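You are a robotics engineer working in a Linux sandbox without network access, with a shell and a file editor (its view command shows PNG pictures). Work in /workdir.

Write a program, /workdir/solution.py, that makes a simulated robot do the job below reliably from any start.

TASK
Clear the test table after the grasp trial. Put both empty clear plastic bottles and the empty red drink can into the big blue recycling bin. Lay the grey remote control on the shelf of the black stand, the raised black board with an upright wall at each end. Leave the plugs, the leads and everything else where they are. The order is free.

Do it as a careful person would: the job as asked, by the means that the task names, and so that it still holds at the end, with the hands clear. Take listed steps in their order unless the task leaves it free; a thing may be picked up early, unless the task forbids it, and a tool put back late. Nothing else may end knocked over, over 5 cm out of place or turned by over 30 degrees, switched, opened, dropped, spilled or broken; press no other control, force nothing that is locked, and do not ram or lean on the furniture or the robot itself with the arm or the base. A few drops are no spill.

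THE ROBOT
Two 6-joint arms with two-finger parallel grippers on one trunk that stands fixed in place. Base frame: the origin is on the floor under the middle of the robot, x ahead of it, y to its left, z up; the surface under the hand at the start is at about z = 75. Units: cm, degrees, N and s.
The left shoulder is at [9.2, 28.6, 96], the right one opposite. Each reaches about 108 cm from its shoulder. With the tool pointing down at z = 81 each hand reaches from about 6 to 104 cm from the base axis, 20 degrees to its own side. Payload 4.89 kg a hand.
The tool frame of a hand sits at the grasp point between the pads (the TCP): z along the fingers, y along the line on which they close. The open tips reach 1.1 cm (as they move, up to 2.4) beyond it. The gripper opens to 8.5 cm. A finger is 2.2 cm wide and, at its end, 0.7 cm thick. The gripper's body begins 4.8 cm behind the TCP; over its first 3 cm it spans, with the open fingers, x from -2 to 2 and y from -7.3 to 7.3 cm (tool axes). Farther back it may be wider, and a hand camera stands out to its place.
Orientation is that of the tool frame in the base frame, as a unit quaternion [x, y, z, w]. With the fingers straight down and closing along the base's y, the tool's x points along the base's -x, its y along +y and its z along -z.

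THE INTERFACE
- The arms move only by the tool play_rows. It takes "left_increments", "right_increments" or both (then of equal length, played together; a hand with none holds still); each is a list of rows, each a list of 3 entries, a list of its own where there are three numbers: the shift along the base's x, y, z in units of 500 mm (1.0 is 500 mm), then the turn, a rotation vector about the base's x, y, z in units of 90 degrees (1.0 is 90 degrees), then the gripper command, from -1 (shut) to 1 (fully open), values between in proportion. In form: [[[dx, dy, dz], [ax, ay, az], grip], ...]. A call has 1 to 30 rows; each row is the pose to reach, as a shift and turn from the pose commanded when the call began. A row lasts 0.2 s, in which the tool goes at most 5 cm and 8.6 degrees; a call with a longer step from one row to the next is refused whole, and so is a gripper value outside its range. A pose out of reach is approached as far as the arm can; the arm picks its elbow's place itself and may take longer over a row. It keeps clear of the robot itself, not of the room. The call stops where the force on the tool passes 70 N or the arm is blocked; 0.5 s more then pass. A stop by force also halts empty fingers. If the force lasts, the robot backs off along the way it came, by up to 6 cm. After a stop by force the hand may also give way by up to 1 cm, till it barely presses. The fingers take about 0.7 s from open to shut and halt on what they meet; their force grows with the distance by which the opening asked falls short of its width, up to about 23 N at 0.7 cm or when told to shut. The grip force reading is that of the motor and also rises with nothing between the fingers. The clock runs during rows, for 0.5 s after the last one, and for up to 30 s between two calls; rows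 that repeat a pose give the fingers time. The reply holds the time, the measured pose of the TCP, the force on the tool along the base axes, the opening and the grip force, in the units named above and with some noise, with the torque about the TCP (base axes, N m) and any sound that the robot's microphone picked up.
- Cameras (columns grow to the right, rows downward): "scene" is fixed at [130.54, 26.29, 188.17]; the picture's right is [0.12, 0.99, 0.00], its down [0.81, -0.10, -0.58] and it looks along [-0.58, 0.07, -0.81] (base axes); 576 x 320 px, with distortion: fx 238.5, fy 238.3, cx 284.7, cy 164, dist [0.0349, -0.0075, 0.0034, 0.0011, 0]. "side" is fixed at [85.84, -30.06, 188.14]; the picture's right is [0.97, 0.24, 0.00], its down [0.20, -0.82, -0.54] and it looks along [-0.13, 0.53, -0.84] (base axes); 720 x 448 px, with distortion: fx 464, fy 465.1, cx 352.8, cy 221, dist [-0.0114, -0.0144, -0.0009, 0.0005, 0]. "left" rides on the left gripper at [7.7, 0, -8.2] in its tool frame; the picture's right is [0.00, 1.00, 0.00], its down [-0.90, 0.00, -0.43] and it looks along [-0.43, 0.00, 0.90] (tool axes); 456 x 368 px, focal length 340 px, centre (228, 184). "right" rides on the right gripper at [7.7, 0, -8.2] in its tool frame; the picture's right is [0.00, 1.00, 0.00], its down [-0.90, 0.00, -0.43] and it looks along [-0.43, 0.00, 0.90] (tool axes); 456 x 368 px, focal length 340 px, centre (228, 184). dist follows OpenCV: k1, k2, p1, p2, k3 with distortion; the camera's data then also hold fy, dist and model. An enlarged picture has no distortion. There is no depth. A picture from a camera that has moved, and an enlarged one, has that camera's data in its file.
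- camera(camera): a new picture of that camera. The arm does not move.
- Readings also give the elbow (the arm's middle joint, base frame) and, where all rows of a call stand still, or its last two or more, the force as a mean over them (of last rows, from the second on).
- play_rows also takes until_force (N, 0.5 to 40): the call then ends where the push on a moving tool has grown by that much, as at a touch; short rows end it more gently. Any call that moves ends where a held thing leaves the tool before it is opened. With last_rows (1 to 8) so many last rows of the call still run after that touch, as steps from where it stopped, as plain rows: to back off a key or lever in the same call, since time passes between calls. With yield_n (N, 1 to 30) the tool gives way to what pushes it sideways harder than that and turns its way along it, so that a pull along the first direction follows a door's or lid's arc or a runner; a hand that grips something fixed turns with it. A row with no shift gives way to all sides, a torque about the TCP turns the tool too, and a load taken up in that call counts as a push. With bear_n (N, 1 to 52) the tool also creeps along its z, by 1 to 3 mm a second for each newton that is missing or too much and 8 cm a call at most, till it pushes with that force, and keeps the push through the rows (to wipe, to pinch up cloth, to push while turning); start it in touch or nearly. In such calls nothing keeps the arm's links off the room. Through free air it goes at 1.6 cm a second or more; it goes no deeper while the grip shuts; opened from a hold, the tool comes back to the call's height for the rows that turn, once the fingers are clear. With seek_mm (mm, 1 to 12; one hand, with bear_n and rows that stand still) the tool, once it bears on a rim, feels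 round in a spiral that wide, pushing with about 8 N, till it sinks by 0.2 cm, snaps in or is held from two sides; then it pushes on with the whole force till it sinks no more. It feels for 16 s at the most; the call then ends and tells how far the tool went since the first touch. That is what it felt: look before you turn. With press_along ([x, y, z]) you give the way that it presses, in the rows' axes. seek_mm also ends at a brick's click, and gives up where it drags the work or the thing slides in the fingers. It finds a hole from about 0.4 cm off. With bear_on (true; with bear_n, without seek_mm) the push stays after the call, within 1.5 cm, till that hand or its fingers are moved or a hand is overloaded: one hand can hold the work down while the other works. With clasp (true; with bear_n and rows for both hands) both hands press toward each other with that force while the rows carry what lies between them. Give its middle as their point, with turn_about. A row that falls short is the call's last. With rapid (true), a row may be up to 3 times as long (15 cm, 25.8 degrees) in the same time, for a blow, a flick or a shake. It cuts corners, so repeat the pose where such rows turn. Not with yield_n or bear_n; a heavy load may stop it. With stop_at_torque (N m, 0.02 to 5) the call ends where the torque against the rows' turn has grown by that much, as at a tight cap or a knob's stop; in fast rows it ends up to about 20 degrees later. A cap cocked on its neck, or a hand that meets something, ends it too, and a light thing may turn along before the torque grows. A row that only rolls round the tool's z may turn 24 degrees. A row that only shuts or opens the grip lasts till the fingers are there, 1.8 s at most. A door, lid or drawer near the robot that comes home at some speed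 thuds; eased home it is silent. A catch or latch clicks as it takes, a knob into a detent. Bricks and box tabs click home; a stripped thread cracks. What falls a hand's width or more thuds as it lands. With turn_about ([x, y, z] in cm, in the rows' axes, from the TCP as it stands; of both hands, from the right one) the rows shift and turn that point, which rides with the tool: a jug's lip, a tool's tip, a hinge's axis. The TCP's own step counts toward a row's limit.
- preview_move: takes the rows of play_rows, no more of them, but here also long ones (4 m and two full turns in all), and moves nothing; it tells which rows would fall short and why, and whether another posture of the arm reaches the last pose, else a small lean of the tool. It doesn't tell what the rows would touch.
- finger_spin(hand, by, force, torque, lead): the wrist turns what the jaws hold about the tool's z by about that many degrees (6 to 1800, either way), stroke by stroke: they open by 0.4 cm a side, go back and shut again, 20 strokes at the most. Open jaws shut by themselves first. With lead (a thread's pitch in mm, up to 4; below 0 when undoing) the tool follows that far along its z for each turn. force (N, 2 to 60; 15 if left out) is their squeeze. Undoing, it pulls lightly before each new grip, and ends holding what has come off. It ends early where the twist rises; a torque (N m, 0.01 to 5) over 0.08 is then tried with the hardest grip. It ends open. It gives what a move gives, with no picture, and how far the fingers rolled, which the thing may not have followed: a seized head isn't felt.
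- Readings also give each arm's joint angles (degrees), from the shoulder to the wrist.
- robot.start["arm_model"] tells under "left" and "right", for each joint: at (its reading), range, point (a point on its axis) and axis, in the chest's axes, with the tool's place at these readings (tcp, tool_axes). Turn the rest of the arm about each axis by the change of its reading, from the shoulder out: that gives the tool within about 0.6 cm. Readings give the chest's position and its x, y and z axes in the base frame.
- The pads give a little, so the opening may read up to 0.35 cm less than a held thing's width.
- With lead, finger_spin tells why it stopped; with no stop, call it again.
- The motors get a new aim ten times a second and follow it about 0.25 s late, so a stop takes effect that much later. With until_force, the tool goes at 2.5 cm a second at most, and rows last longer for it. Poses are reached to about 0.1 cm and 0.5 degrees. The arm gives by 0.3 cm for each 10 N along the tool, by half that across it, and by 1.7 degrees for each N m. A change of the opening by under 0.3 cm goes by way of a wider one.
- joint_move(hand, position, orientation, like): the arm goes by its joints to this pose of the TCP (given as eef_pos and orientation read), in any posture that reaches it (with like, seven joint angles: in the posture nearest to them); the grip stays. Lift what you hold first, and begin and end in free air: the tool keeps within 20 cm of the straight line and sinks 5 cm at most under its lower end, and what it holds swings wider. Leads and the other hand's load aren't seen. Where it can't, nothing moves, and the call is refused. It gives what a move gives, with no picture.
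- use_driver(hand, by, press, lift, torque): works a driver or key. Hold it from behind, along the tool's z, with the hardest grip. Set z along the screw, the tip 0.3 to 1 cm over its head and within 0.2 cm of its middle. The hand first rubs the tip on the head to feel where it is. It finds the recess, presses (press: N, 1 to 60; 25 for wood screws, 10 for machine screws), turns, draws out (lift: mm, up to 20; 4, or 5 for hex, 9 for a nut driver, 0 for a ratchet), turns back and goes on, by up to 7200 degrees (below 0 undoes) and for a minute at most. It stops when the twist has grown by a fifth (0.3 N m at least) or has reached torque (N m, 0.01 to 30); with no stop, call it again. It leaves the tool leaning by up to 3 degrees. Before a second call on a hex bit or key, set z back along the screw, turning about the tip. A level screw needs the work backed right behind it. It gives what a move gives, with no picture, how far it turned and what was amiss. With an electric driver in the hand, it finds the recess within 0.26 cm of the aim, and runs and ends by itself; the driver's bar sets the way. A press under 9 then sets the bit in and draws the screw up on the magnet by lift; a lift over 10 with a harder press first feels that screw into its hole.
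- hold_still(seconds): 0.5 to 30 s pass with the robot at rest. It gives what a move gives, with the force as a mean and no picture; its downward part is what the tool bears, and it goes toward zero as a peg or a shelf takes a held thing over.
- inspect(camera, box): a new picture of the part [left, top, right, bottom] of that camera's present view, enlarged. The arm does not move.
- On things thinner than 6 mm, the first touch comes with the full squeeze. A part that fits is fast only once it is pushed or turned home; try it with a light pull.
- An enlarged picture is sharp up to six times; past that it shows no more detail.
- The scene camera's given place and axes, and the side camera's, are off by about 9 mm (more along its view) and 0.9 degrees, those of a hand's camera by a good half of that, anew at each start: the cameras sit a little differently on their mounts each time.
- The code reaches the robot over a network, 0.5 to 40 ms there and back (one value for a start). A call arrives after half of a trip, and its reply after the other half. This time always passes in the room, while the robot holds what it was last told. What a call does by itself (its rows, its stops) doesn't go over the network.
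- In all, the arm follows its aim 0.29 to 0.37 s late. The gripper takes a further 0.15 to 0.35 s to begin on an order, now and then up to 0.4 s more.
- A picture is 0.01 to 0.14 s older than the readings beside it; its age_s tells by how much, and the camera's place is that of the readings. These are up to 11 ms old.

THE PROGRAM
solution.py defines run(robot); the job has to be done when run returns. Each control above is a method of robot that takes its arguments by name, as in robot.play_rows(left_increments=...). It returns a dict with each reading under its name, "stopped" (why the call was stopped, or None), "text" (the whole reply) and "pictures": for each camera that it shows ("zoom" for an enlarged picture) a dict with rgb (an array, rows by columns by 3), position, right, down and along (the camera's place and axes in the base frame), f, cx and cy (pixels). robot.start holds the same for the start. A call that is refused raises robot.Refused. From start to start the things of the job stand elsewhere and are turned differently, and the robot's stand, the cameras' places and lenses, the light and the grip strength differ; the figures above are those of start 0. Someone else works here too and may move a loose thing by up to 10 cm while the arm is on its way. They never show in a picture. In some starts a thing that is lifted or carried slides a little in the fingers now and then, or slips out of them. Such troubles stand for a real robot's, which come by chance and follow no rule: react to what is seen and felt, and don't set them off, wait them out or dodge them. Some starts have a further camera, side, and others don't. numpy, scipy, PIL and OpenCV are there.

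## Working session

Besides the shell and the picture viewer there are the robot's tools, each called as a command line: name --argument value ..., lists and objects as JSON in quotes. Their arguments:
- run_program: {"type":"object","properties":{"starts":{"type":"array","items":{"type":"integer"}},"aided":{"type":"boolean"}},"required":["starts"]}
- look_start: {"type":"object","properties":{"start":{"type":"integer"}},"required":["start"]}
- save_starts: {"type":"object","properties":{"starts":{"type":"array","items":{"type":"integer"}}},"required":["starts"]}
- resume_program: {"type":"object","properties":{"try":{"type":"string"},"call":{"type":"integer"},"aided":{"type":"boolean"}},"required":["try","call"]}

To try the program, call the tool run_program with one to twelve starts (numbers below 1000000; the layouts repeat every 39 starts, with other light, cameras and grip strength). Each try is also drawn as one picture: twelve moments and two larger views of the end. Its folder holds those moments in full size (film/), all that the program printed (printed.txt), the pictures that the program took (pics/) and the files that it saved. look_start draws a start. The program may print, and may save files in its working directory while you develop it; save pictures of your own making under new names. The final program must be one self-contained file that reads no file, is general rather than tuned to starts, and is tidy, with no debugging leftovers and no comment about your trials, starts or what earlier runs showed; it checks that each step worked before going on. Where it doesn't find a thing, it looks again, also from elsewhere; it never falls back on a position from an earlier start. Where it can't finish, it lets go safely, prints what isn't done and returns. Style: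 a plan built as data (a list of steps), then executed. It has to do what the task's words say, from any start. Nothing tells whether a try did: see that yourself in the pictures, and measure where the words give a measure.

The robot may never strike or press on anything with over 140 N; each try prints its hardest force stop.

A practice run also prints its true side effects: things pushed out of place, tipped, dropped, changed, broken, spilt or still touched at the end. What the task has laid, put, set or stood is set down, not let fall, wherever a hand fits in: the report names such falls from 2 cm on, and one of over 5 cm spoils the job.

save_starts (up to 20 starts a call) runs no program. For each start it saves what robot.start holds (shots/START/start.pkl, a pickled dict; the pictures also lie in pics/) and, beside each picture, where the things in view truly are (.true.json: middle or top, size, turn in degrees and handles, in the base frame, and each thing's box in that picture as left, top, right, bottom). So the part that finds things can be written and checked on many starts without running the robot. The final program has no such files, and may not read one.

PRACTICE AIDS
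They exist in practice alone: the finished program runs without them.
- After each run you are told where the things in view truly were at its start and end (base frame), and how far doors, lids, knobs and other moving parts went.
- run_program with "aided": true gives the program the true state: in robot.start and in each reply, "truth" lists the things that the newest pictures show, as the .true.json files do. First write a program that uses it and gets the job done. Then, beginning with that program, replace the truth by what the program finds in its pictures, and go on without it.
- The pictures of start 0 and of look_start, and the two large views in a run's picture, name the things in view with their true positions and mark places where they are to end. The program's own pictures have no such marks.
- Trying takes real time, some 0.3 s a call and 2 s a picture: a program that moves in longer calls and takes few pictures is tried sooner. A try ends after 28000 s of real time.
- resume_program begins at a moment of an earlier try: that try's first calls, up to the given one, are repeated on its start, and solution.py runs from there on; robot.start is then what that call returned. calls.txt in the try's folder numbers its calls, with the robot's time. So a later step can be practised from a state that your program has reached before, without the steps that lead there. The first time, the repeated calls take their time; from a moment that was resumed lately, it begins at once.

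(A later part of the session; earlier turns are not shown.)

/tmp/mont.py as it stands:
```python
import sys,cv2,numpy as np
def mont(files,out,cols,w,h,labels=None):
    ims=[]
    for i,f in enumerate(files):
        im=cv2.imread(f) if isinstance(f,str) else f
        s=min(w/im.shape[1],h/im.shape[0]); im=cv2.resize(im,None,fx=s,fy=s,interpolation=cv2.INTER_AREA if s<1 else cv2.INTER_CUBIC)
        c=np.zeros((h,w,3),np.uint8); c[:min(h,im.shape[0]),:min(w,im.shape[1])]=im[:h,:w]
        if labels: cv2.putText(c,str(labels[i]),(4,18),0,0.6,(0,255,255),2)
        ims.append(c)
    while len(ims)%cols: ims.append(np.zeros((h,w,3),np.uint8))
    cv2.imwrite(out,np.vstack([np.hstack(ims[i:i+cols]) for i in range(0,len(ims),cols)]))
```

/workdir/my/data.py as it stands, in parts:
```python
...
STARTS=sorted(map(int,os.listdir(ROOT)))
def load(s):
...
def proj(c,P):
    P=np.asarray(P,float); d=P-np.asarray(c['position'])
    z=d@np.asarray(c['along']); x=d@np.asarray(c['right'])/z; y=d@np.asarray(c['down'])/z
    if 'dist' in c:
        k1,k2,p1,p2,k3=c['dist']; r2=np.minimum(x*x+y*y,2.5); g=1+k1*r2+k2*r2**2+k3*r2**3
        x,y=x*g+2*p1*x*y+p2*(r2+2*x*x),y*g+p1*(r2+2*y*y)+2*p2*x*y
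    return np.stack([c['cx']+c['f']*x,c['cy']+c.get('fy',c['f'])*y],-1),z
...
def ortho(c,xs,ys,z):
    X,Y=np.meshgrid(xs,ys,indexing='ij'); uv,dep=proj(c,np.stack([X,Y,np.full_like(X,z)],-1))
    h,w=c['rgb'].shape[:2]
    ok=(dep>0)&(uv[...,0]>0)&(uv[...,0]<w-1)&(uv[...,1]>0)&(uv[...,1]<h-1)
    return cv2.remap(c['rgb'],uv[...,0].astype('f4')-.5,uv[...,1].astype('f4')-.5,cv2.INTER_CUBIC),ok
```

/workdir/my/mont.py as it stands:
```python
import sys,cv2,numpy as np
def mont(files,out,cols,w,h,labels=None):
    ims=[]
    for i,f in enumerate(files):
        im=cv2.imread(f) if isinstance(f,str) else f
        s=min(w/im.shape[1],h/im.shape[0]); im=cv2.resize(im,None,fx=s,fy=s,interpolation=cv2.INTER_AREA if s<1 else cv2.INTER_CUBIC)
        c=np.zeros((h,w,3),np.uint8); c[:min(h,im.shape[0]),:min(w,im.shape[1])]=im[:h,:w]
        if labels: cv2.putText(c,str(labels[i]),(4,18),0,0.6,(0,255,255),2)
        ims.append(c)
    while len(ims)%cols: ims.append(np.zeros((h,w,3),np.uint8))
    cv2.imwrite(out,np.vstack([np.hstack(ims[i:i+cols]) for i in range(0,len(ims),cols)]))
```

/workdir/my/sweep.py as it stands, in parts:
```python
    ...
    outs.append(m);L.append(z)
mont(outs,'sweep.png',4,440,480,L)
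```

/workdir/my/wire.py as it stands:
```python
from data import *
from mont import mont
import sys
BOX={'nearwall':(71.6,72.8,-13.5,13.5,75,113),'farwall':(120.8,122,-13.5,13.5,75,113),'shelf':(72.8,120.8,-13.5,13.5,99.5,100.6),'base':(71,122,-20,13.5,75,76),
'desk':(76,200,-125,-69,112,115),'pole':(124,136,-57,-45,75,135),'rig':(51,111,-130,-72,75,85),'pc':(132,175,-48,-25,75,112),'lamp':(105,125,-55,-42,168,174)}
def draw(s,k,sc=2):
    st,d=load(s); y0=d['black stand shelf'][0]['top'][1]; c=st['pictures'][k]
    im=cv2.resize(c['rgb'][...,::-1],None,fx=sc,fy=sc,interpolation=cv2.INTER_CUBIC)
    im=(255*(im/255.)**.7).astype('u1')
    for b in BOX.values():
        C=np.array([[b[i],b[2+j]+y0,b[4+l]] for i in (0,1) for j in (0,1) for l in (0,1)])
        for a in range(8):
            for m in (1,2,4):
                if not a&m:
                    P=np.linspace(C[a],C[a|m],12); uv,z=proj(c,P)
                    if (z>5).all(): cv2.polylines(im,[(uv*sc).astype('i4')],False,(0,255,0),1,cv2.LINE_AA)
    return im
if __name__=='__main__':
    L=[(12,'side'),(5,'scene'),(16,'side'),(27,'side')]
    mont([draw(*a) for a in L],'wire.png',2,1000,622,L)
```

View /workdir/my/wire.png

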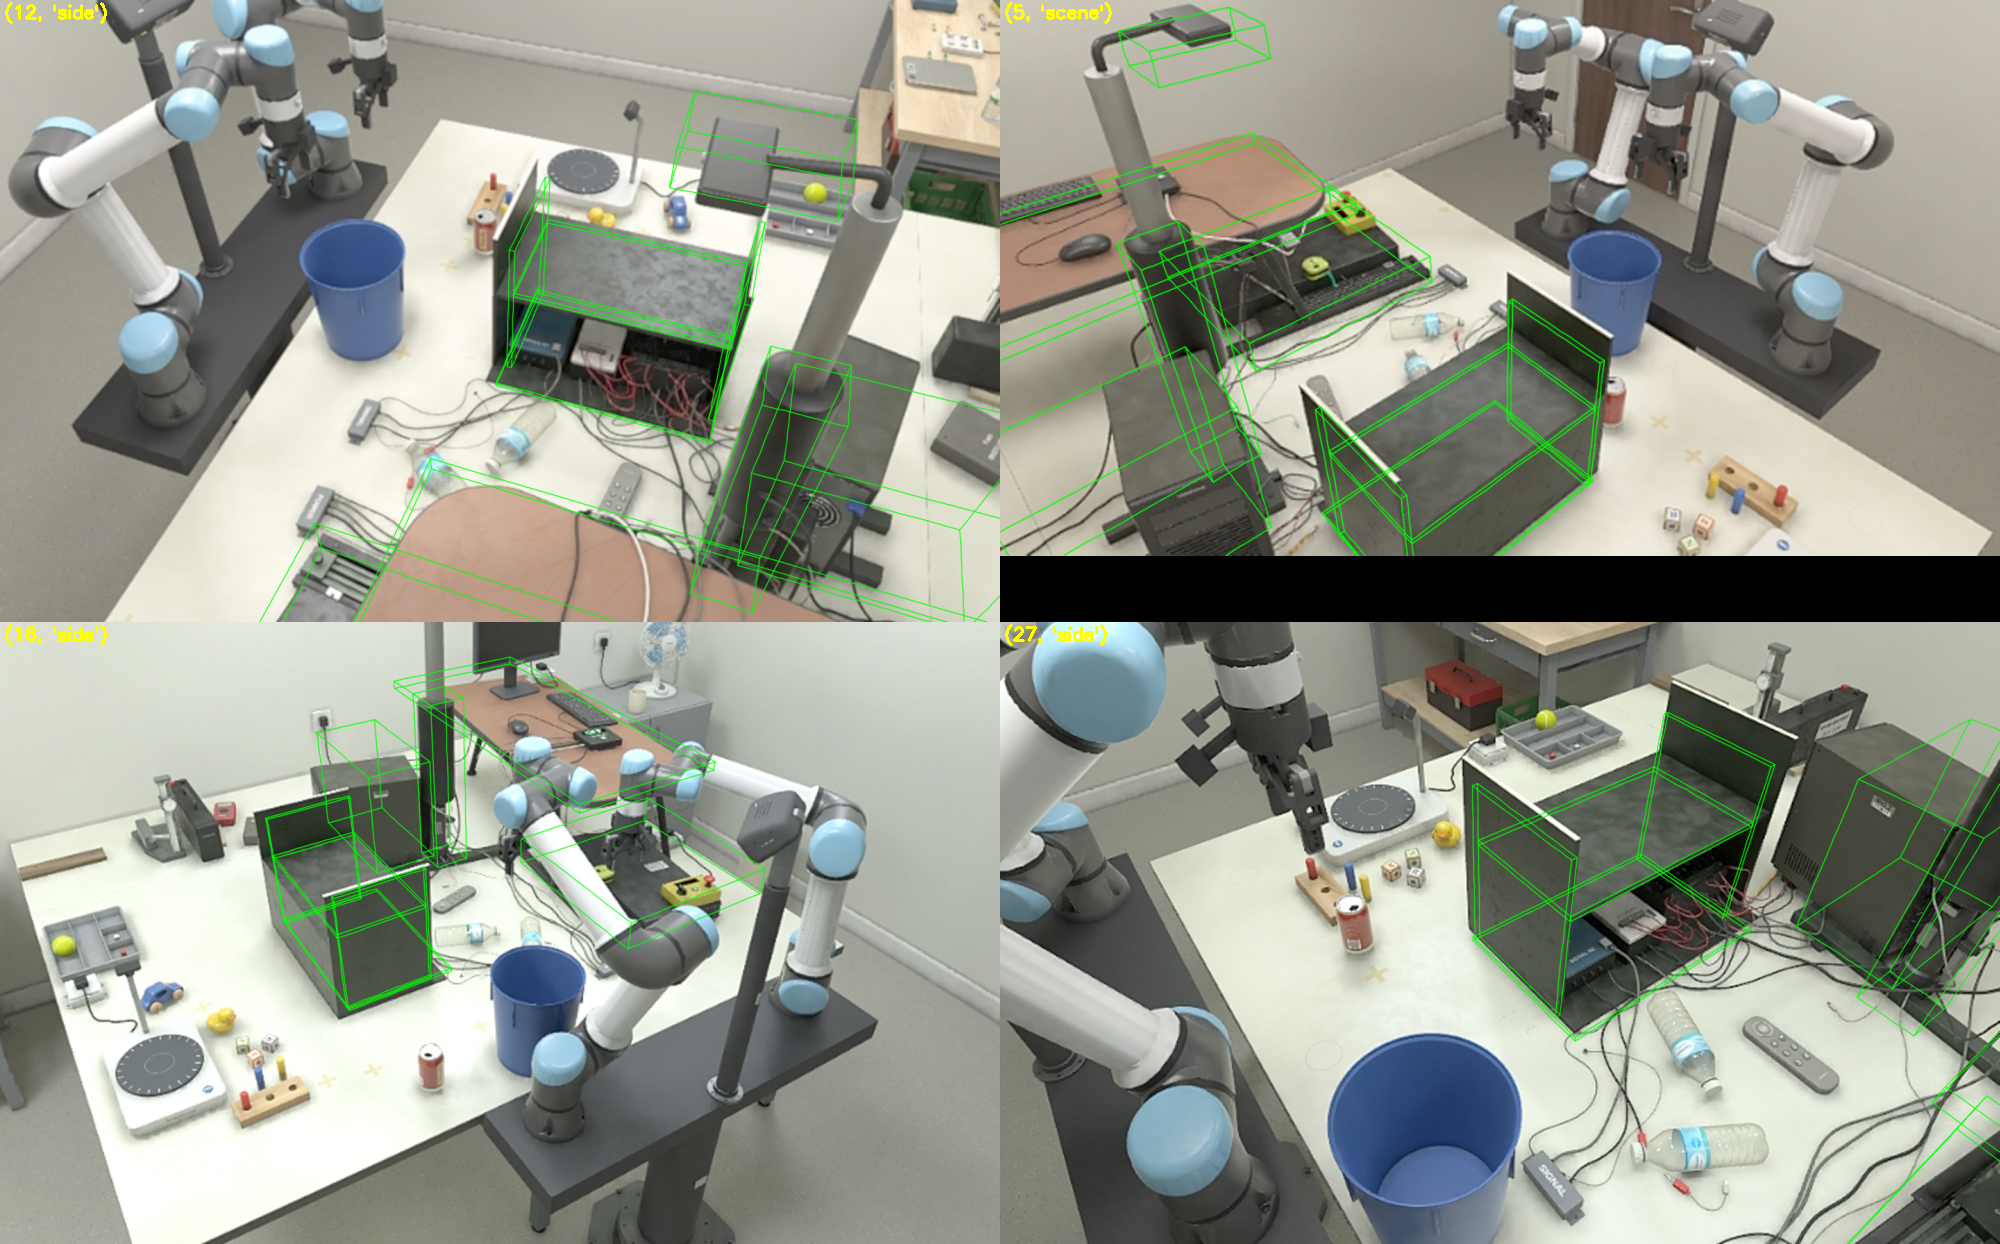

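```bash
cd /workdir/my; cat > sweep2.py <<'E'
from data import *
import sys
D=[load(s) for s in STARTS]
def view(z,xs,ys,q=.5):
    ims=[]
    for st,d in D:
        y0=d['black stand shelf'][0]['top'][1]
        for k in ('side','scene'):
            im,ok=ortho(st['pictures'][k],xs,ys+y0,z)
            im=im.astype('f4'); im[~ok]=np.nan; ims.append(im)
    return np.array(ims)
xs=np.arange(60,135,.25); ys=np.arange(-25,25,.25)
from mont import mont
outs=[];L=[]
import warnings; warnings.simplefilter('ignore')
for z in (100.6,112,114,116,118):
    a=view(z,xs,ys); m=np.nan_to_num(np.nanmedian(a,0)).astype('u1')[...,::-1]
    m=cv2.resize(m,None,fx=2,fy=2)
    for x in range(60,135,5): cv2.putText(m,str(x),(0,int((x-60)*8)+4),0,.35,(0,255,255)); cv2.line(m,(0,(x-60)*8),(440,(x-60)*8),(0,0,255),1)
    for y in range(-25,25,5): cv2.putText(m,str(y),(int((y+25)*8)-10,590),0,.35,(0,255,255)); cv2.line(m,((y+25)*8,0),((y+25)*8,600),(0,0,255),1)
    outs.append(m);L.append(z)
mont(outs,'sweep.png',5,400,600,L)
E
python3 sweep2.py
cd /workdir; cat > solution.py <<'E'
import numpy as np, time, pickle
from scipy.spatial.transform import Rotation as Rot
def box(c,P,r):
    d=np.array(P)-c['position']; z=d@c['along']
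    u=c['cx']+c['f']*(d@c['right'])/z; v=c['cy']+c['f']*(d@c['down'])/z; k=r*c['f']/z
    h,w=c['rgb'].shape[:2]
    return [int(max(0,u-k)),int(max(0,v-k)),int(min(w,u+k)),int(min(h,v+k))]
def run(robot):
    st=robot.start
    print(st.keys()); print(st.get('truth'))
    log=[]
    def call(name,**k):
        t=time.time(); r=getattr(robot,name)(**k); log.append((name,k,r))
        print('==',name,round(time.time()-t,2),{a:b['rgb'].shape for a,b in r.get('pictures',{}).items()},list(r.keys())); print(r['text']); return r
    p=np.array(st['left_eef_pos']); goal=np.array([50,-12,125.])
    n=8
    r=call('play_rows',left_increments=[[list((goal-p)*(i+1)/n/50),[0,0,0],1] for i in range(n)])
    for k in range(4):
        for cam in ('side','scene'):
            call('inspect',camera=cam,box=box(st['pictures'][cam],goal+[0,0,10],19))
        r=call('play_rows',left_increments=[[[0,0,0],[0,0,(i+1)/6*.5],1] for i in range(6)])
    call('camera',camera='left')
    call('inspect',camera='left',box=[0,0,456,368])
    call('inspect',camera='left',box=[100,100,328,284])
    call('preview_move',left_increments=[[[1,0,0],[0,0,0],1],[[2,0,0],[0,0,0],1]])
    call('hold_still',seconds=1)
    pickle.dump(log,open('log.pkl','wb'))
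E
```

```text
(no output)
```

View /workdir/my/sweep.png

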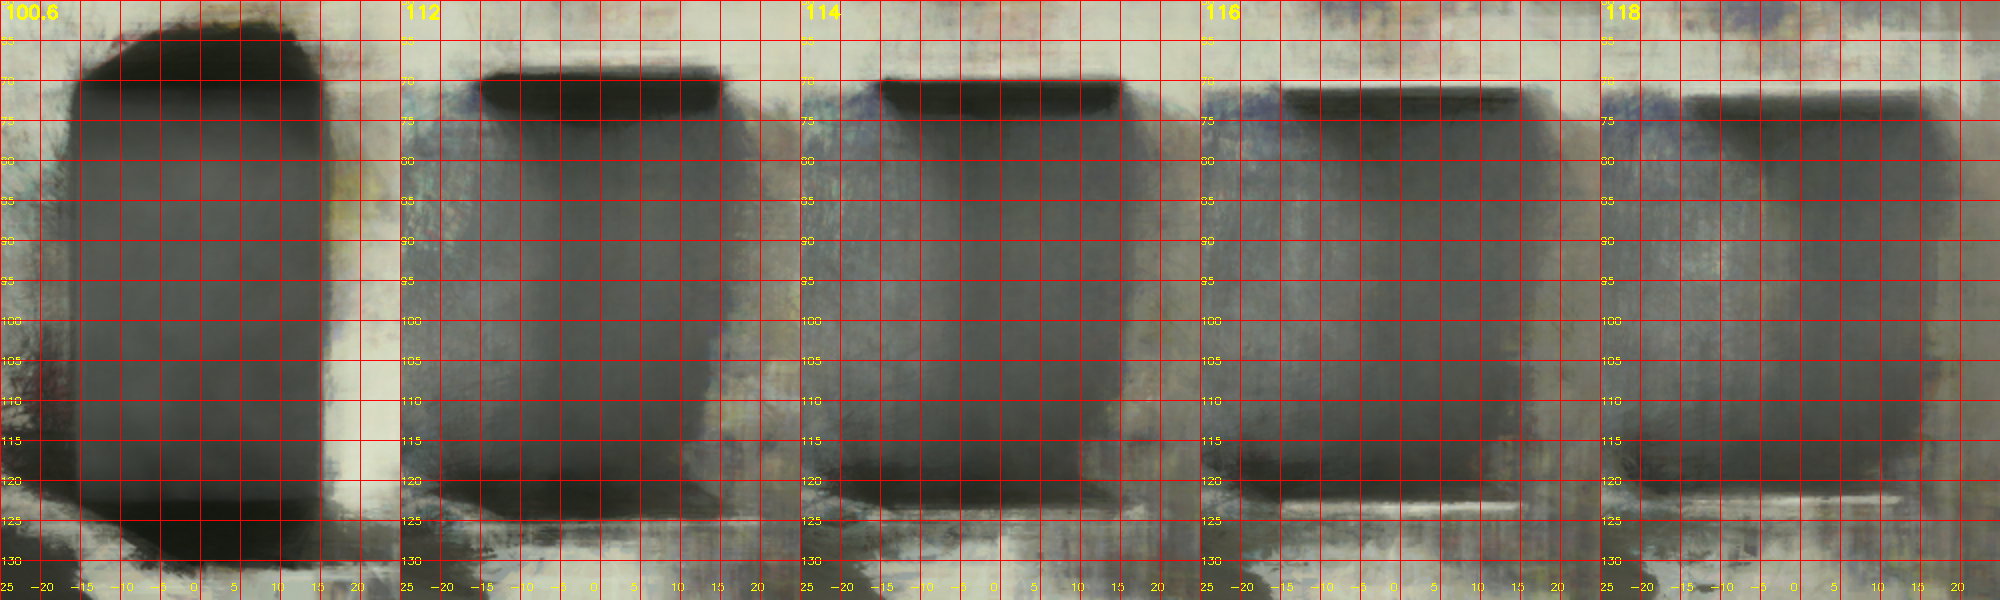

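run_program --starts '[21]' --aided true

```text
start 21: the program ran to its end; ended at 11 s after 18 calls; force stops 0; side effects: none; picture: runs/003_start21/film.png
truly, at the start (base frame, cm): water bottle middle [69.4, -64.9, 78.1], turned -121.0 degrees; recycling bin middle [32.0, -48.9, 88.5], turned -92.0 degrees; water bottle middle [83.1, -49.7, 78.1], turned -21.0 degrees; drink can middle [47.8, 6.0, 81.1], turned -39.0 degrees; remote control middle [98.3, -60.9, 75.9], turned 81.0 degrees; black stand shelf top [96.7, -15.2, 100.6], turned -90.0 degrees
truly, at the end (base frame, cm): water bottle middle [69.4, -64.9, 78.1], turned -121.0 degrees; recycling bin middle [32.0, -48.9, 88.5], turned -92.0 degrees; water bottle middle [83.1, -49.7, 78.1], turned -21.0 degrees; drink can middle [47.8, 6.0, 81.1], turned -39.0 degrees; remote control middle [98.3, -60.9, 75.9], turned 81.0 degrees; black stand shelf top [96.7, -15.2, 100.6], turned -90.0 degrees
 far as the arm can: row 1 (row 1: joint 6 at its end (1 is at the shoulder); short by 0.1 cm and 7.0 degrees)
right_eef_pos: [27.46, -38.68, 125.18]
right_orientation: [0.0, 1.0, -0.001, 0.001]
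right_ft_force: [-0.6, 0.1, 0.2]
right_ft_torque: [0.01, -0.01, 0.03]
right_opening: 8.52
right_finger_force: 0.0
right_joint angles: [-29.3, -38.7, 0.0, 97.7, 59.2, 90.0, -29.3]
right_elbow: [-16.96, -28.55, 129.46]
left joints allow a turn about the tool's z of: [350.0, 0.0]
chest position: [0.0, 0.01, 96.0]
chest axes: [[1.0, 0.0, 0.0], [0.0, 1.0, 0.0], [0.0, 0.0, 1.0]]
== camera 0.48 {'left': (368, 456, 3)} ['stopped', 'text', 'taken', 'truth', 'pictures']
taken
== inspect 0.37 {'zoom': (368, 456, 3)} ['stopped', 'text', '1.00 times; it has an f, cx and cy of its own', 'truth', 'pictures']
1.00 times; it has an f, cx and cy of its own
== inspect 0.4 {'zoom': (368, 456, 3)} ['stopped', 'text', '2.00 times; it has an f, cx and cy of its own', 'truth', 'pictures']
2.00 times; it has an f, cx and cy of its own
== preview_move 0.34 {} ['stopped', 'text', 'left hand would fall short', 'truth', 'pictures']
left hand would fall short: row 1, 2 (row 1: joint 3 at its end (1 is at the shoulder); short by 44.2 cm and 0.0 degrees; no clear posture reaches the last pose from here)
== hold_still 1.22 {} ['stopped', 'text', 'time_s', 'left_eef_pos', 'left_orientation', 'left_ft_force', 'left_mean force', 'left_ft_torque', 'left_opening', 'left_finger_force', 'left_joint angles', 'left_elbow', 'right_eef_pos', 'right_orientation', 'right_ft_force', 'right_mean force', 'right_ft_torque', 'right_opening', 'right_finger_force', 'right_joint angles', 'right_elbow', 'chest position', 'chest axes', 'truth', 'pictures']
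time_s: 10.8
left_eef_pos: [50.04, -11.88, 124.99]
left_orientation: [0.927, -0.375, 0.0, 0.001]
left_ft_force: [0.1, -0.2, 0.0]
left_mean force: [-0.1, 0.11, -0.02]
left_ft_torque: [-0.01, -0.01, 0.01]
left_opening: 8.51
left_finger_force: 0.2
left_joint angles: [39.6, 33.2, 0.0, 30.0, 63.2, 89.9, 175.5]
left_elbow: [23.48, 26.63, 131.73]
right_eef_pos: [27.46, -38.69, 125.18]
right_orientation: [0.0, 1.0, -0.001, 0.001]
right_ft_force: [-0.7, 0.8, -0.2]
right_mean force: [-0.12, -0.19, 0.1]
right_ft_torque: [0.0, -0.02, 0.0]
right_opening: 8.52
right_finger_force: 0.0
right_joint angles: [-29.3, -38.7, 0.0, 97.7, 59.2, 90.0, -29.3]
right_elbow: [-16.96, -28.55, 129.46]
chest position: [0.0, 0.01, 96.0]
chest axes: [[1.0, 0.0, 0.0], [0.0, 1.0, 0.0], [0.0, 0.0, 1.0]]
```

```bash
cd /workdir; ls runs runs/003_start21 runs/003_start21/pics; cat runs/003_start21/calls.txt | cut -c1-200; grep -n '==' runs/003_start21/printed.txt | cut -c1-150; sed -n 3,30p runs/003_start21/printed.txt | cut -c1-400; cd my; python3 -c "
from mont import *
import glob
F=sorted(glob.glob('../runs/003_start21/pics/*zoom*.png'))
mont(F[:8],'m.png',4,480,480)
"
```

```text
runs:
003_start21

runs/003_start21:
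calls.txt
film
film.png
log.pkl
pics
printed.txt
solution.py

runs/003_start21/pics:
000_left.json
000_left.png
000_right.json
000_right.png
000_scene.json
000_scene.png
000_side.json
000_side.png
002_zoom.json
002_zoom.png
003_zoom.json
003_zoom.png
005_zoom.json
005_zoom.png
006_zoom.json
006_zoom.png
009_zoom.json
009_zoom.png
010_zoom.json
010_zoom.png
012_zoom.json
012_zoom.png
013_zoom.json
013_zoom.png
015_left.json
015_left.png
016_zoom.json
016_zoom.png
017_zoom.json
017_zoom.png
1 2.3 s play_rows
2 2.3 s inspect
3 2.4 s inspect
4 4.3 s play_rows
5 4.3 s inspect
6 4.3 s inspect
7 6.2 s play_rows
8 6.2 s inspect
9 6.3 s inspect
10 8.2 s play_rows
11 8.2 s inspect
12 8.2 s inspect
13 9.1 s play_rows
14 9.2 s camera
15 9.2 s inspect
16 9.2 s inspect
17 9.3 s preview_move
18 10.8 s hold_still
3:== play_rows 1.86 {} ['stopped', 'text', 'time_s', 'left_eef_pos', 'left_orientation', 'left_ft_force', 'left_ft_torque', 'left_opening', 'left_fing
24:== inspect 2.0 {'zoom': (450, 720, 3)} ['stopped', 'text', '3.92 times; it has an f, cx and cy of its own', 'truth', 'pictures']
26:== inspect 0.79 {'zoom': (320, 576, 3)} ['stopped', 'text', '2.27 times; it has an f, cx and cy of its own', 'truth', 'pictures']
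28:== play_rows 1.36 {} ['stopped', 'text', 'time_s', 'left_eef_pos', 'left_orientation', 'left_ft_force', 'left_ft_torque', 'left_opening', 'left_fin
49:== inspect 0.97 {'zoom': (450, 720, 3)} ['stopped', 'text', '3.92 times; it has an f, cx and cy of its own', 'truth', 'pictures']
51:== inspect 0.52 {'zoom': (320, 576, 3)} ['stopped', 'text', '2.27 times; it has an f, cx and cy of its own', 'truth', 'pictures']
53:== play_rows 1.39 {} ['stopped', 'text', 'time_s', 'left_eef_pos', 'left_orientation', 'left_ft_force', 'left_ft_torque', 'left_opening', 'left_fin
74:== inspect 1.03 {'zoom': (450, 720, 3)} ['stopped', 'text', '3.92 times; it has an f, cx and cy of its own', 'truth', 'pictures']
76:== inspect 0.45 {'zoom': (320, 576, 3)} ['stopped', 'text', '2.27 times; it has an f, cx and cy of its own', 'truth', 'pictures']
78:== play_rows 1.1 {} ['stopped', 'text', 'time_s', 'left_eef_pos', 'left_orientation', 'left_ft_force', 'left_ft_torque', 'left_opening', 'left_fing
99:== inspect 0.92 {'zoom': (450, 720, 3)} ['stopped', 'text', '3.92 times; it has an f, cx and cy of its own', 'truth', 'pictures']
101:== inspect 0.53 {'zoom': (320, 576, 3)} ['stopped', 'text', '2.27 times; it has an f, cx and cy of its own', 'truth', 'pictures']
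103:== play_rows 0.61 {} ['stopped', 'text', 'time_s', 'left_eef_pos', 'left_orientation', 'left_ft_force', 'left_ft_torque', 'left_opening', 'left_fi
125:== camera 0.48 {'left': (368, 456, 3)} ['stopped', 'text', 'taken', 'truth', 'pictures']
127:== inspect 0.37 {'zoom': (368, 456, 3)} ['stopped', 'text', '1.00 times; it has an f, cx and cy of its own', 'truth', 'pictures']
129:== inspect 0.4 {'zoom': (368, 456, 3)} ['stopped', 'text', '2.00 times; it has an f, cx and cy of its own', 'truth', 'pictures']
131:== preview_move 0.34 {} ['stopped', 'text', 'left hand would fall short', 'truth', 'pictures']
133:== hold_still 1.22 {} ['stopped', 'text', 'time_s', 'left_eef_pos', 'left_orientation', 'left_ft_force', 'left_mean force', 'left_ft_torque', 'lef
== play_rows 1.86 {} ['stopped', 'text', 'time_s', 'left_eef_pos', 'left_orientation', 'left_ft_force', 'left_ft_torque', 'left_opening', 'left_finger_force', 'left_joint angles', 'left_elbow', 'right_eef_pos', 'right_orientation', 'right_ft_force', 'right_ft_torque', 'right_opening', 'right_finger_force', 'right_joint angles', 'right_elbow', "left joints allow a turn about the tool's z of", 'ches
time_s: 2.3
left_eef_pos: [49.93, -11.84, 124.91]
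left_orientation: [0.0, 1.0, 0.0, 0.0]
left_ft_force: [0.6, 0.0, 0.1]
left_ft_torque: [0.02, -0.02, 0.0]
left_opening: 8.51
left_finger_force: 0.1
left_joint angles: [39.7, 32.9, 0.0, 30.7, 63.6, 90.0, 39.6]
left_elbow: [23.08, 26.7, 131.82]
right_eef_pos: [27.45, -38.69, 125.19]
right_orientation: [0.0, 1.0, -0.001, 0.001]
right_ft_force: [-0.3, 0.3, 0.1]
right_ft_torque: [0.01, -0.04, 0.02]
right_opening: 8.52
right_finger_force: 0.0
right_joint angles: [-29.3, -38.7, 0.0, 97.7, 59.2, 90.0, -29.3]
right_elbow: [-16.96, -28.55, 129.46]
left joints allow a turn about the tool's z of: [210.0, -130.0]
chest position: [-0.01, 0.01, 96.0]
chest axes: [[1.0, 0.0, 0.0001], [0.0, 1.0, 0.0], [-0.0001, 0.0, 1.0]]
== inspect 2.0 {'zoom': (450, 720, 3)} ['stopped', 'text', '3.92 times; it has an f, cx and cy of its own', 'truth', 'pictures']
3.92 times; it has an f, cx and cy of its own
== inspect 0.79 {'zoom': (320, 576, 3)} ['stopped', 'text', '2.27 times; it has an f, cx and cy of its own', 'truth', 'pictures']
2.27 times; it has an f, cx and cy of its own
== play_rows 1.36 {} ['stopped', 'text', 'time_s', 'left_eef_pos', 'left_orientation', 'left_ft_force', 'left_ft_torque', 'left_opening', 'left_finger_force', 'left_joint angles', 'left_elbow', 'right_eef_pos', 'right_orientation', 'right_ft_force', 'right_ft_torque', 'right_opening', 'right_finger_force', 'right_joint angles', 'right_elbow', "left joints allow a turn about the tool's z of", 'ches
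time_s: 4.3
left_eef_pos: [49.96, -11.96, 124.97]
```

View /workdir/my/m.png

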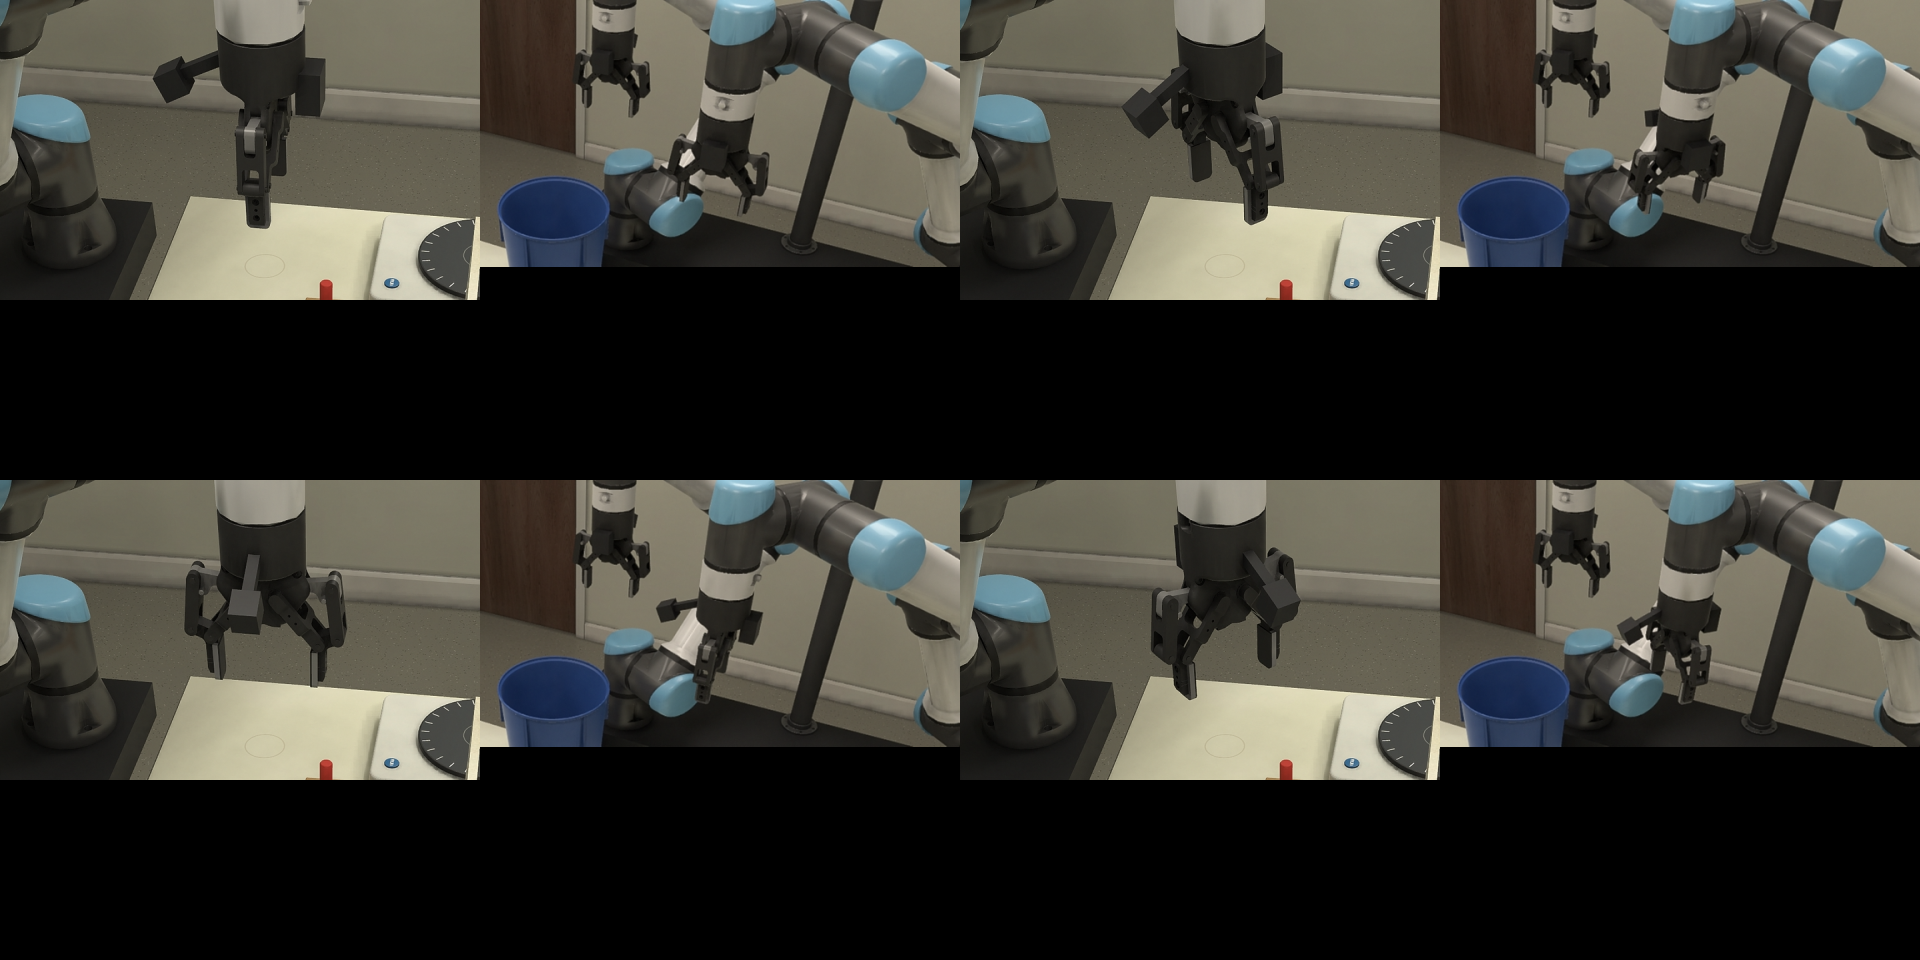

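```bash
mkdir -p /workdir/src; cd /workdir/src; cat > a_kin.py <<'E'
import itertools
from dataclasses import dataclass, field, replace

import cv2
import numpy as np
from scipy.optimize import least_squares, minimize
from scipy.spatial.transform import Rotation

# ---------------------------------------------------------------- geometry (cm, degrees, N)

X, Y, Z = np.eye(3)


def unit(v):
    return v / np.maximum(np.linalg.norm(v, axis=-1, keepdims=True), 1e-9)


def dot(a, b):
    return (a * b).sum(-1)


def level(heading):
    """The level unit vector with this heading."""
    a = np.radians(heading)
    return np.stack([np.cos(a), np.sin(a), np.zeros_like(a)], -1)


def frame(origin, x, z):
    """4x4 poses from origins and x and z axes."""
    origin, x, z = np.broadcast_arrays(np.asarray(origin, float), x, z)
    pose = np.zeros(origin.shape[:-1] + (4, 4))
    pose[..., :3, :] = np.stack([x, np.cross(z, x), z, origin], -1)
    pose[..., 3, 3] = 1
    return pose


def turned(rotation_vector):
    pose = np.eye(4)
    pose[:3, :3] = Rotation.from_rotvec(rotation_vector, degrees=True).as_matrix()
    return pose


def shifted(pose, by):
    by = np.asarray(by, float)
    pose = np.array(np.broadcast_to(pose, np.broadcast_shapes(pose.shape[:-2], by.shape[:-1]) + (4, 4)))
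    pose[..., :3, 3] += by
    return pose


def place_points(pose, points):
    return points @ np.swapaxes(pose[..., :3, :3], -1, -2) + pose[..., None, :3, 3]


def grid(*values):
    """All combinations of the values, one array for each."""
    return np.array(list(itertools.product(*values)), float).T


# ---------------------------------------------------------------- the arms

HANDS = {"left": np.array([1.0, -1, 1]), "right": np.array([1.0, 1, 1])}  # the left arm mirrors the right
SHOULDER = np.array([6.0, -42.0, 96.0])
UPPER_ARM, FOREARM, SIDE_STEP, WRIST_STEP, TOOL_LENGTH = 42.5, 39.2, 13.4, 10.0, 24.2
JOINT_LOW = np.array([-120, -70, 7, -60, 22, -170.0])
JOINT_HIGH = np.array([120, 108, 160, 215, 158, 170.0])
FULL_OPENING = 8.5


def other(hand):
    return "left" if hand == "right" else "right"


def arm_chain(hand, joints):
    """The joint centres, the axis of the pitch joints and the tool's pose."""
    pan, lift, bend, pitch, swing, roll = (np.radians(joints[..., i, None]) for i in range(6))
    out = np.cos(pan) * X + np.sin(pan) * Y
    side = np.cross(Z, out)
    elbow = SHOULDER + UPPER_ARM * (np.sin(lift) * out + np.cos(lift) * Z)
    wrist = elbow + FOREARM * (np.sin(lift + bend) * out + np.cos(lift + bend) * Z)
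    dip = lift + bend - pitch
    link = np.cos(dip) * out - np.sin(dip) * Z
    knuckle = wrist + SIDE_STEP * side + WRIST_STEP * link
    z = np.cos(swing) * side - np.sin(swing) * (np.sin(dip) * out + np.cos(dip) * Z)
    x = -np.cos(roll) * link - np.sin(roll) * np.cross(z, link)
    m = HANDS[hand]
    tool = frame((knuckle + TOOL_LENGTH * z) * m, x * m, z * m)
    return (SHOULDER + 0 * elbow) * m, elbow * m, wrist * m, knuckle * m, side * m, tool


def tool_pose(hand, joints):
    return arm_chain(hand, joints)[-1]


def solve_joints(hand, pose):
    """Elbow-up joint angles for tool poses; NaN where there are none."""
    x, z, tcp = (pose[..., :3, i] * HANDS[hand] for i in (0, 2, 3))
    knuckle = tcp - TOOL_LENGTH * z - SHOULDER
    with np.errstate(invalid="ignore", divide="ignore"):
        pan = np.arctan2(knuckle[..., 1], knuckle[..., 0]) - np.arcsin(
            SIDE_STEP / np.hypot(knuckle[..., 0], knuckle[..., 1]))
        out = level(np.degrees(pan))
        swing = np.arccos(dot(z, np.cross(Z, out)))
        dip = np.arctan2(-dot(z, out), -z[..., 2])
        link = np.cos(dip)[..., None] * out - np.sin(dip)[..., None] * Z
        wrist = knuckle - WRIST_STEP * link
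        reach, rise = dot(wrist, out), wrist[..., 2]
        bend = np.arccos((reach ** 2 + rise ** 2 - UPPER_ARM ** 2 - FOREARM ** 2) / (2 * UPPER_ARM * FOREARM))
        lift = np.arctan2(reach, rise) - np.arctan2(FOREARM * np.sin(bend), UPPER_ARM + FOREARM * np.cos(bend))
        roll = np.arctan2(-dot(x, np.cross(z, link)), -dot(x, link))
    joints = np.degrees(np.stack([pan, lift, bend, lift + bend - dip, swing, roll], -1))
    return np.where(allowed(joints)[..., None], joints, np.nan)


def allowed(joints):
    """Within the joints' ranges and away from the postures in which the arm cannot follow a path."""
    lift, bend, pitch = (np.radians(joints[..., i]) for i in (1, 2, 3))
    ahead = UPPER_ARM * np.sin(lift) + FOREARM * np.sin(lift + bend) + WRIST_STEP * np.cos(lift + bend - pitch)
    return ((joints >= JOINT_LOW) & (joints <= JOINT_HIGH)).all(-1) & (ahead > 8)


def tip_reach(opening):
    """How far the fingertips lie beyond the TCP; they swing forward as they shut."""
    return np.sqrt(5.75 ** 2 - (opening / 2 - 0.55) ** 2) - 3.3


def hand_balls(opening):
    """Balls (x, y, z, radius) in the tool frame that cover the gripper and its camera."""
    half, tip = opening / 2, tip_reach(opening)
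    balls = [(0, 0, -17.5, 4.2), (0, 0, -14, 4.2), (0, 0, -11, 4.2), (0, 0, -8.8, 3.9), (0, 0, -6.8, 2.2),
             (8.3, 0, -9.4, 2.2), (5.5, 0, -11, 1.4)]
    for s in (-1, 1):
        balls += [(-4.6, s, -8.2, 1.7), (-4.6, s, -11, 1.7), (0, s * 3.2, -7, 2.2),
                  (0, s * (4.6 + 0.1 * opening), -7 + 0.25 * (FULL_OPENING - opening), 2.0),
                  (0, s * (half + 1.6), tip - 5.4, 1.7)]
        balls += [(x, s * (half + 0.35), tip - back, 0.45) for x in (-0.7, 0.7) for back in (0.4, 1.6, 3)]
    return np.array(balls)


def arm_balls(hand, joints):
    """Centres and radii of balls that cover the arm's links, and the tool's pose."""
    shoulder, elbow, wrist, knuckle, side, tool = arm_chain(hand, joints)
    links = [(shoulder + 9 * side, shoulder + 15.8 * side, 6.0, 2),
             (shoulder + 13.8 * side, elbow + 13.8 * side, 5.2, 13),
             (elbow + 2.7 * side, elbow + 14.7 * side, 5.8, 4),
             (elbow + 0.7 * side, wrist + 0.7 * side, 4.1, 11),
             (wrist - 1.3 * side, wrist + 12.7 * side, 4.2, 5),
             (wrist + SIDE_STEP * side, knuckle, 4.3, 4),
             (knuckle - 2 * tool[..., :3, 2], knuckle + 3 * tool[..., :3, 2], 4.2, 2)]
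    centres = [a[..., None, :] + np.linspace(0, 1, n)[:, None] * (b - a)[..., None, :] for a, b, _, n in links]
    return np.concatenate(centres, -2), np.concatenate([[r] * n for _, _, r, n in links]), tool
E
cd ../my; cat > t1.py <<'E'
import sys; sys.path.insert(0,'../src')
from a_kin import *
from data import *
from mont import mont
E=[]
for s in STARTS:
    st,d=load(s)
    for h in HANDS:
        q=np.delete(st[h+'_joint angles'],2); T=tool_pose(h,q)
        Tm=np.eye(4); Tm[:3,:3]=Rotation.from_quat(st[h+'_orientation']).as_matrix(); Tm[:3,3]=st[h+'_eef_pos']
        E.append(np.r_[T[:3,3]-Tm[:3,3],solve_joints(h,Tm)-q])
print(np.round(np.nanmax(np.abs(E),0),2),np.isnan(E).any(1).sum())
log=pickle.load(open('../runs/003_start21/log.pkl','rb'))
ims=[]
for name,k,r in log:
    if name=='play_rows':
        last=r; q=np.delete(r['left_joint angles'],2); print(q,tool_pose('left',q)[:3,3].round(2),r['left_eef_pos'])
    if name=='inspect' and k['camera']=='side':
        c=r['pictures']['zoom']; im=(255*(c['rgb'][...,::-1]/255.)**.55).astype('u1').copy()
        C,R,T=arm_balls('left',q); B=hand_balls(8.5); C=np.r_[C,place_points(T,B[:,:3])]; R=np.r_[R,B[:,3]]
        uv,z=proj(c,C)
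        for p,zz,rr in zip(uv,z,R): cv2.circle(im,tuple(p.round().astype(int)),int(rr*c['f']/zz),(0,255,0),1,cv2.LINE_AA)
        ims.append(im[:400,150:600])
mont(ims,'m.png',4,490,440)
E
python3 t1.py
```

```text
[0.06 0.07 0.08 0.07 0.08 0.12 0.1  0.06 0.1 ] 0
[39.7 32.9 30.7 63.6 90.  39.6] [ 49.91 -11.87 124.91] [49.93, -11.84, 124.91]
[39.7 33.3 30.  63.2 90.  84.6] [ 50.   -11.95 124.92] [49.96, -11.96, 124.97]
[ 39.7  33.3  29.9  63.1  89.9 129.7] [ 49.95 -11.96 124.98] [49.96, -11.98, 124.98]
[ 39.7  33.4  29.7  63.1  89.9 174.7] [ 50.   -12.   125.02] [50.01, -12.04, 125.0]
[ 39.6  33.2  30.   63.2  89.9 175.5] [ 50.03 -11.87 125.04] [50.04, -11.87, 124.99]
```

View /workdir/my/m.png

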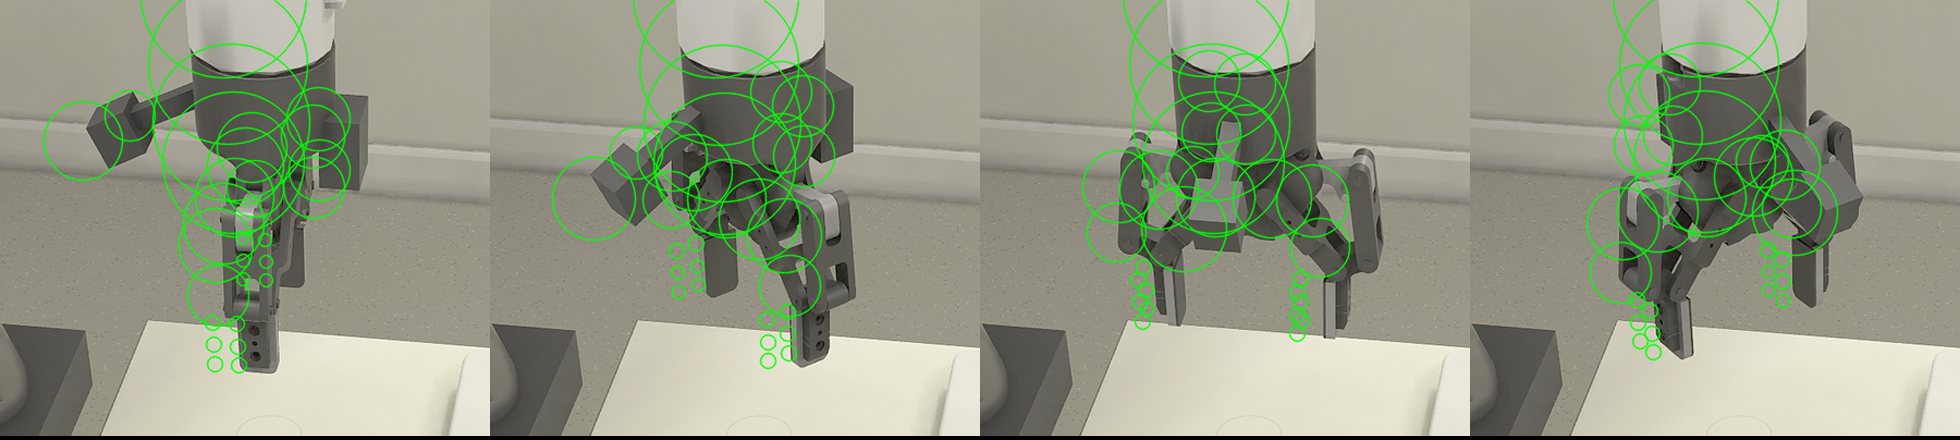

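```bash
cd /workdir/my; cat > t2.py <<'E'
from data import *
from mont import mont
import wire
def circ(im,c,ctr,r,z,col,sc):
    a=np.linspace(0,2*np.pi,80); uv,_=proj(c,np.stack([ctr[0]+r*np.cos(a),ctr[1]+r*np.sin(a),0*a+z],-1))
    cv2.polylines(im,[(uv*sc).round().astype('i4')],False,col,1,cv2.LINE_AA)
ims=[]
for s,k in [(1,'left'),(15,'right'),(17,'left'),(19,'left'),(27,'side'),(3,'side')]:
    st,d=load(s); c=st['pictures'][k]; sc=2
    im=cv2.resize(c['rgb'][...,::-1],None,fx=sc,fy=sc,interpolation=cv2.INTER_CUBIC); im=(255*(im/255.)**.7).astype('u1')
    b=d['recycling bin'][0]['centre']
    circ(im,c,b,12,102,(0,255,0),sc); circ(im,c,b,9.5,75.7,(0,255,255),sc)
    if k=='side':
        u=(proj(c,b)[0]*sc).astype(int); im=im[max(0,u[1]-250):u[1]+250,max(0,u[0]-300):u[0]+300]
    ims.append(im)
mont(ims,'m.png',3,640,520)
ims=[]
for s,k in [(16,'side'),(12,'side'),(5,'scene'),(17,'side')]:
    st,d=load(s); y0=d['black stand shelf'][0]['top'][1]
    wire.BOX={'plate':(-14,18,-55-y0,55-y0,74,79.7),'pole':(-7,-1,-3-y0,3-y0,80,160),'head':(-10,8,-10-y0,10-y0,155,170)}
    ims.append(wire.draw(s,k))
mont(ims,'wire.png',2,900,560)
E
python3 t2.py
```

```text
(no output)
```

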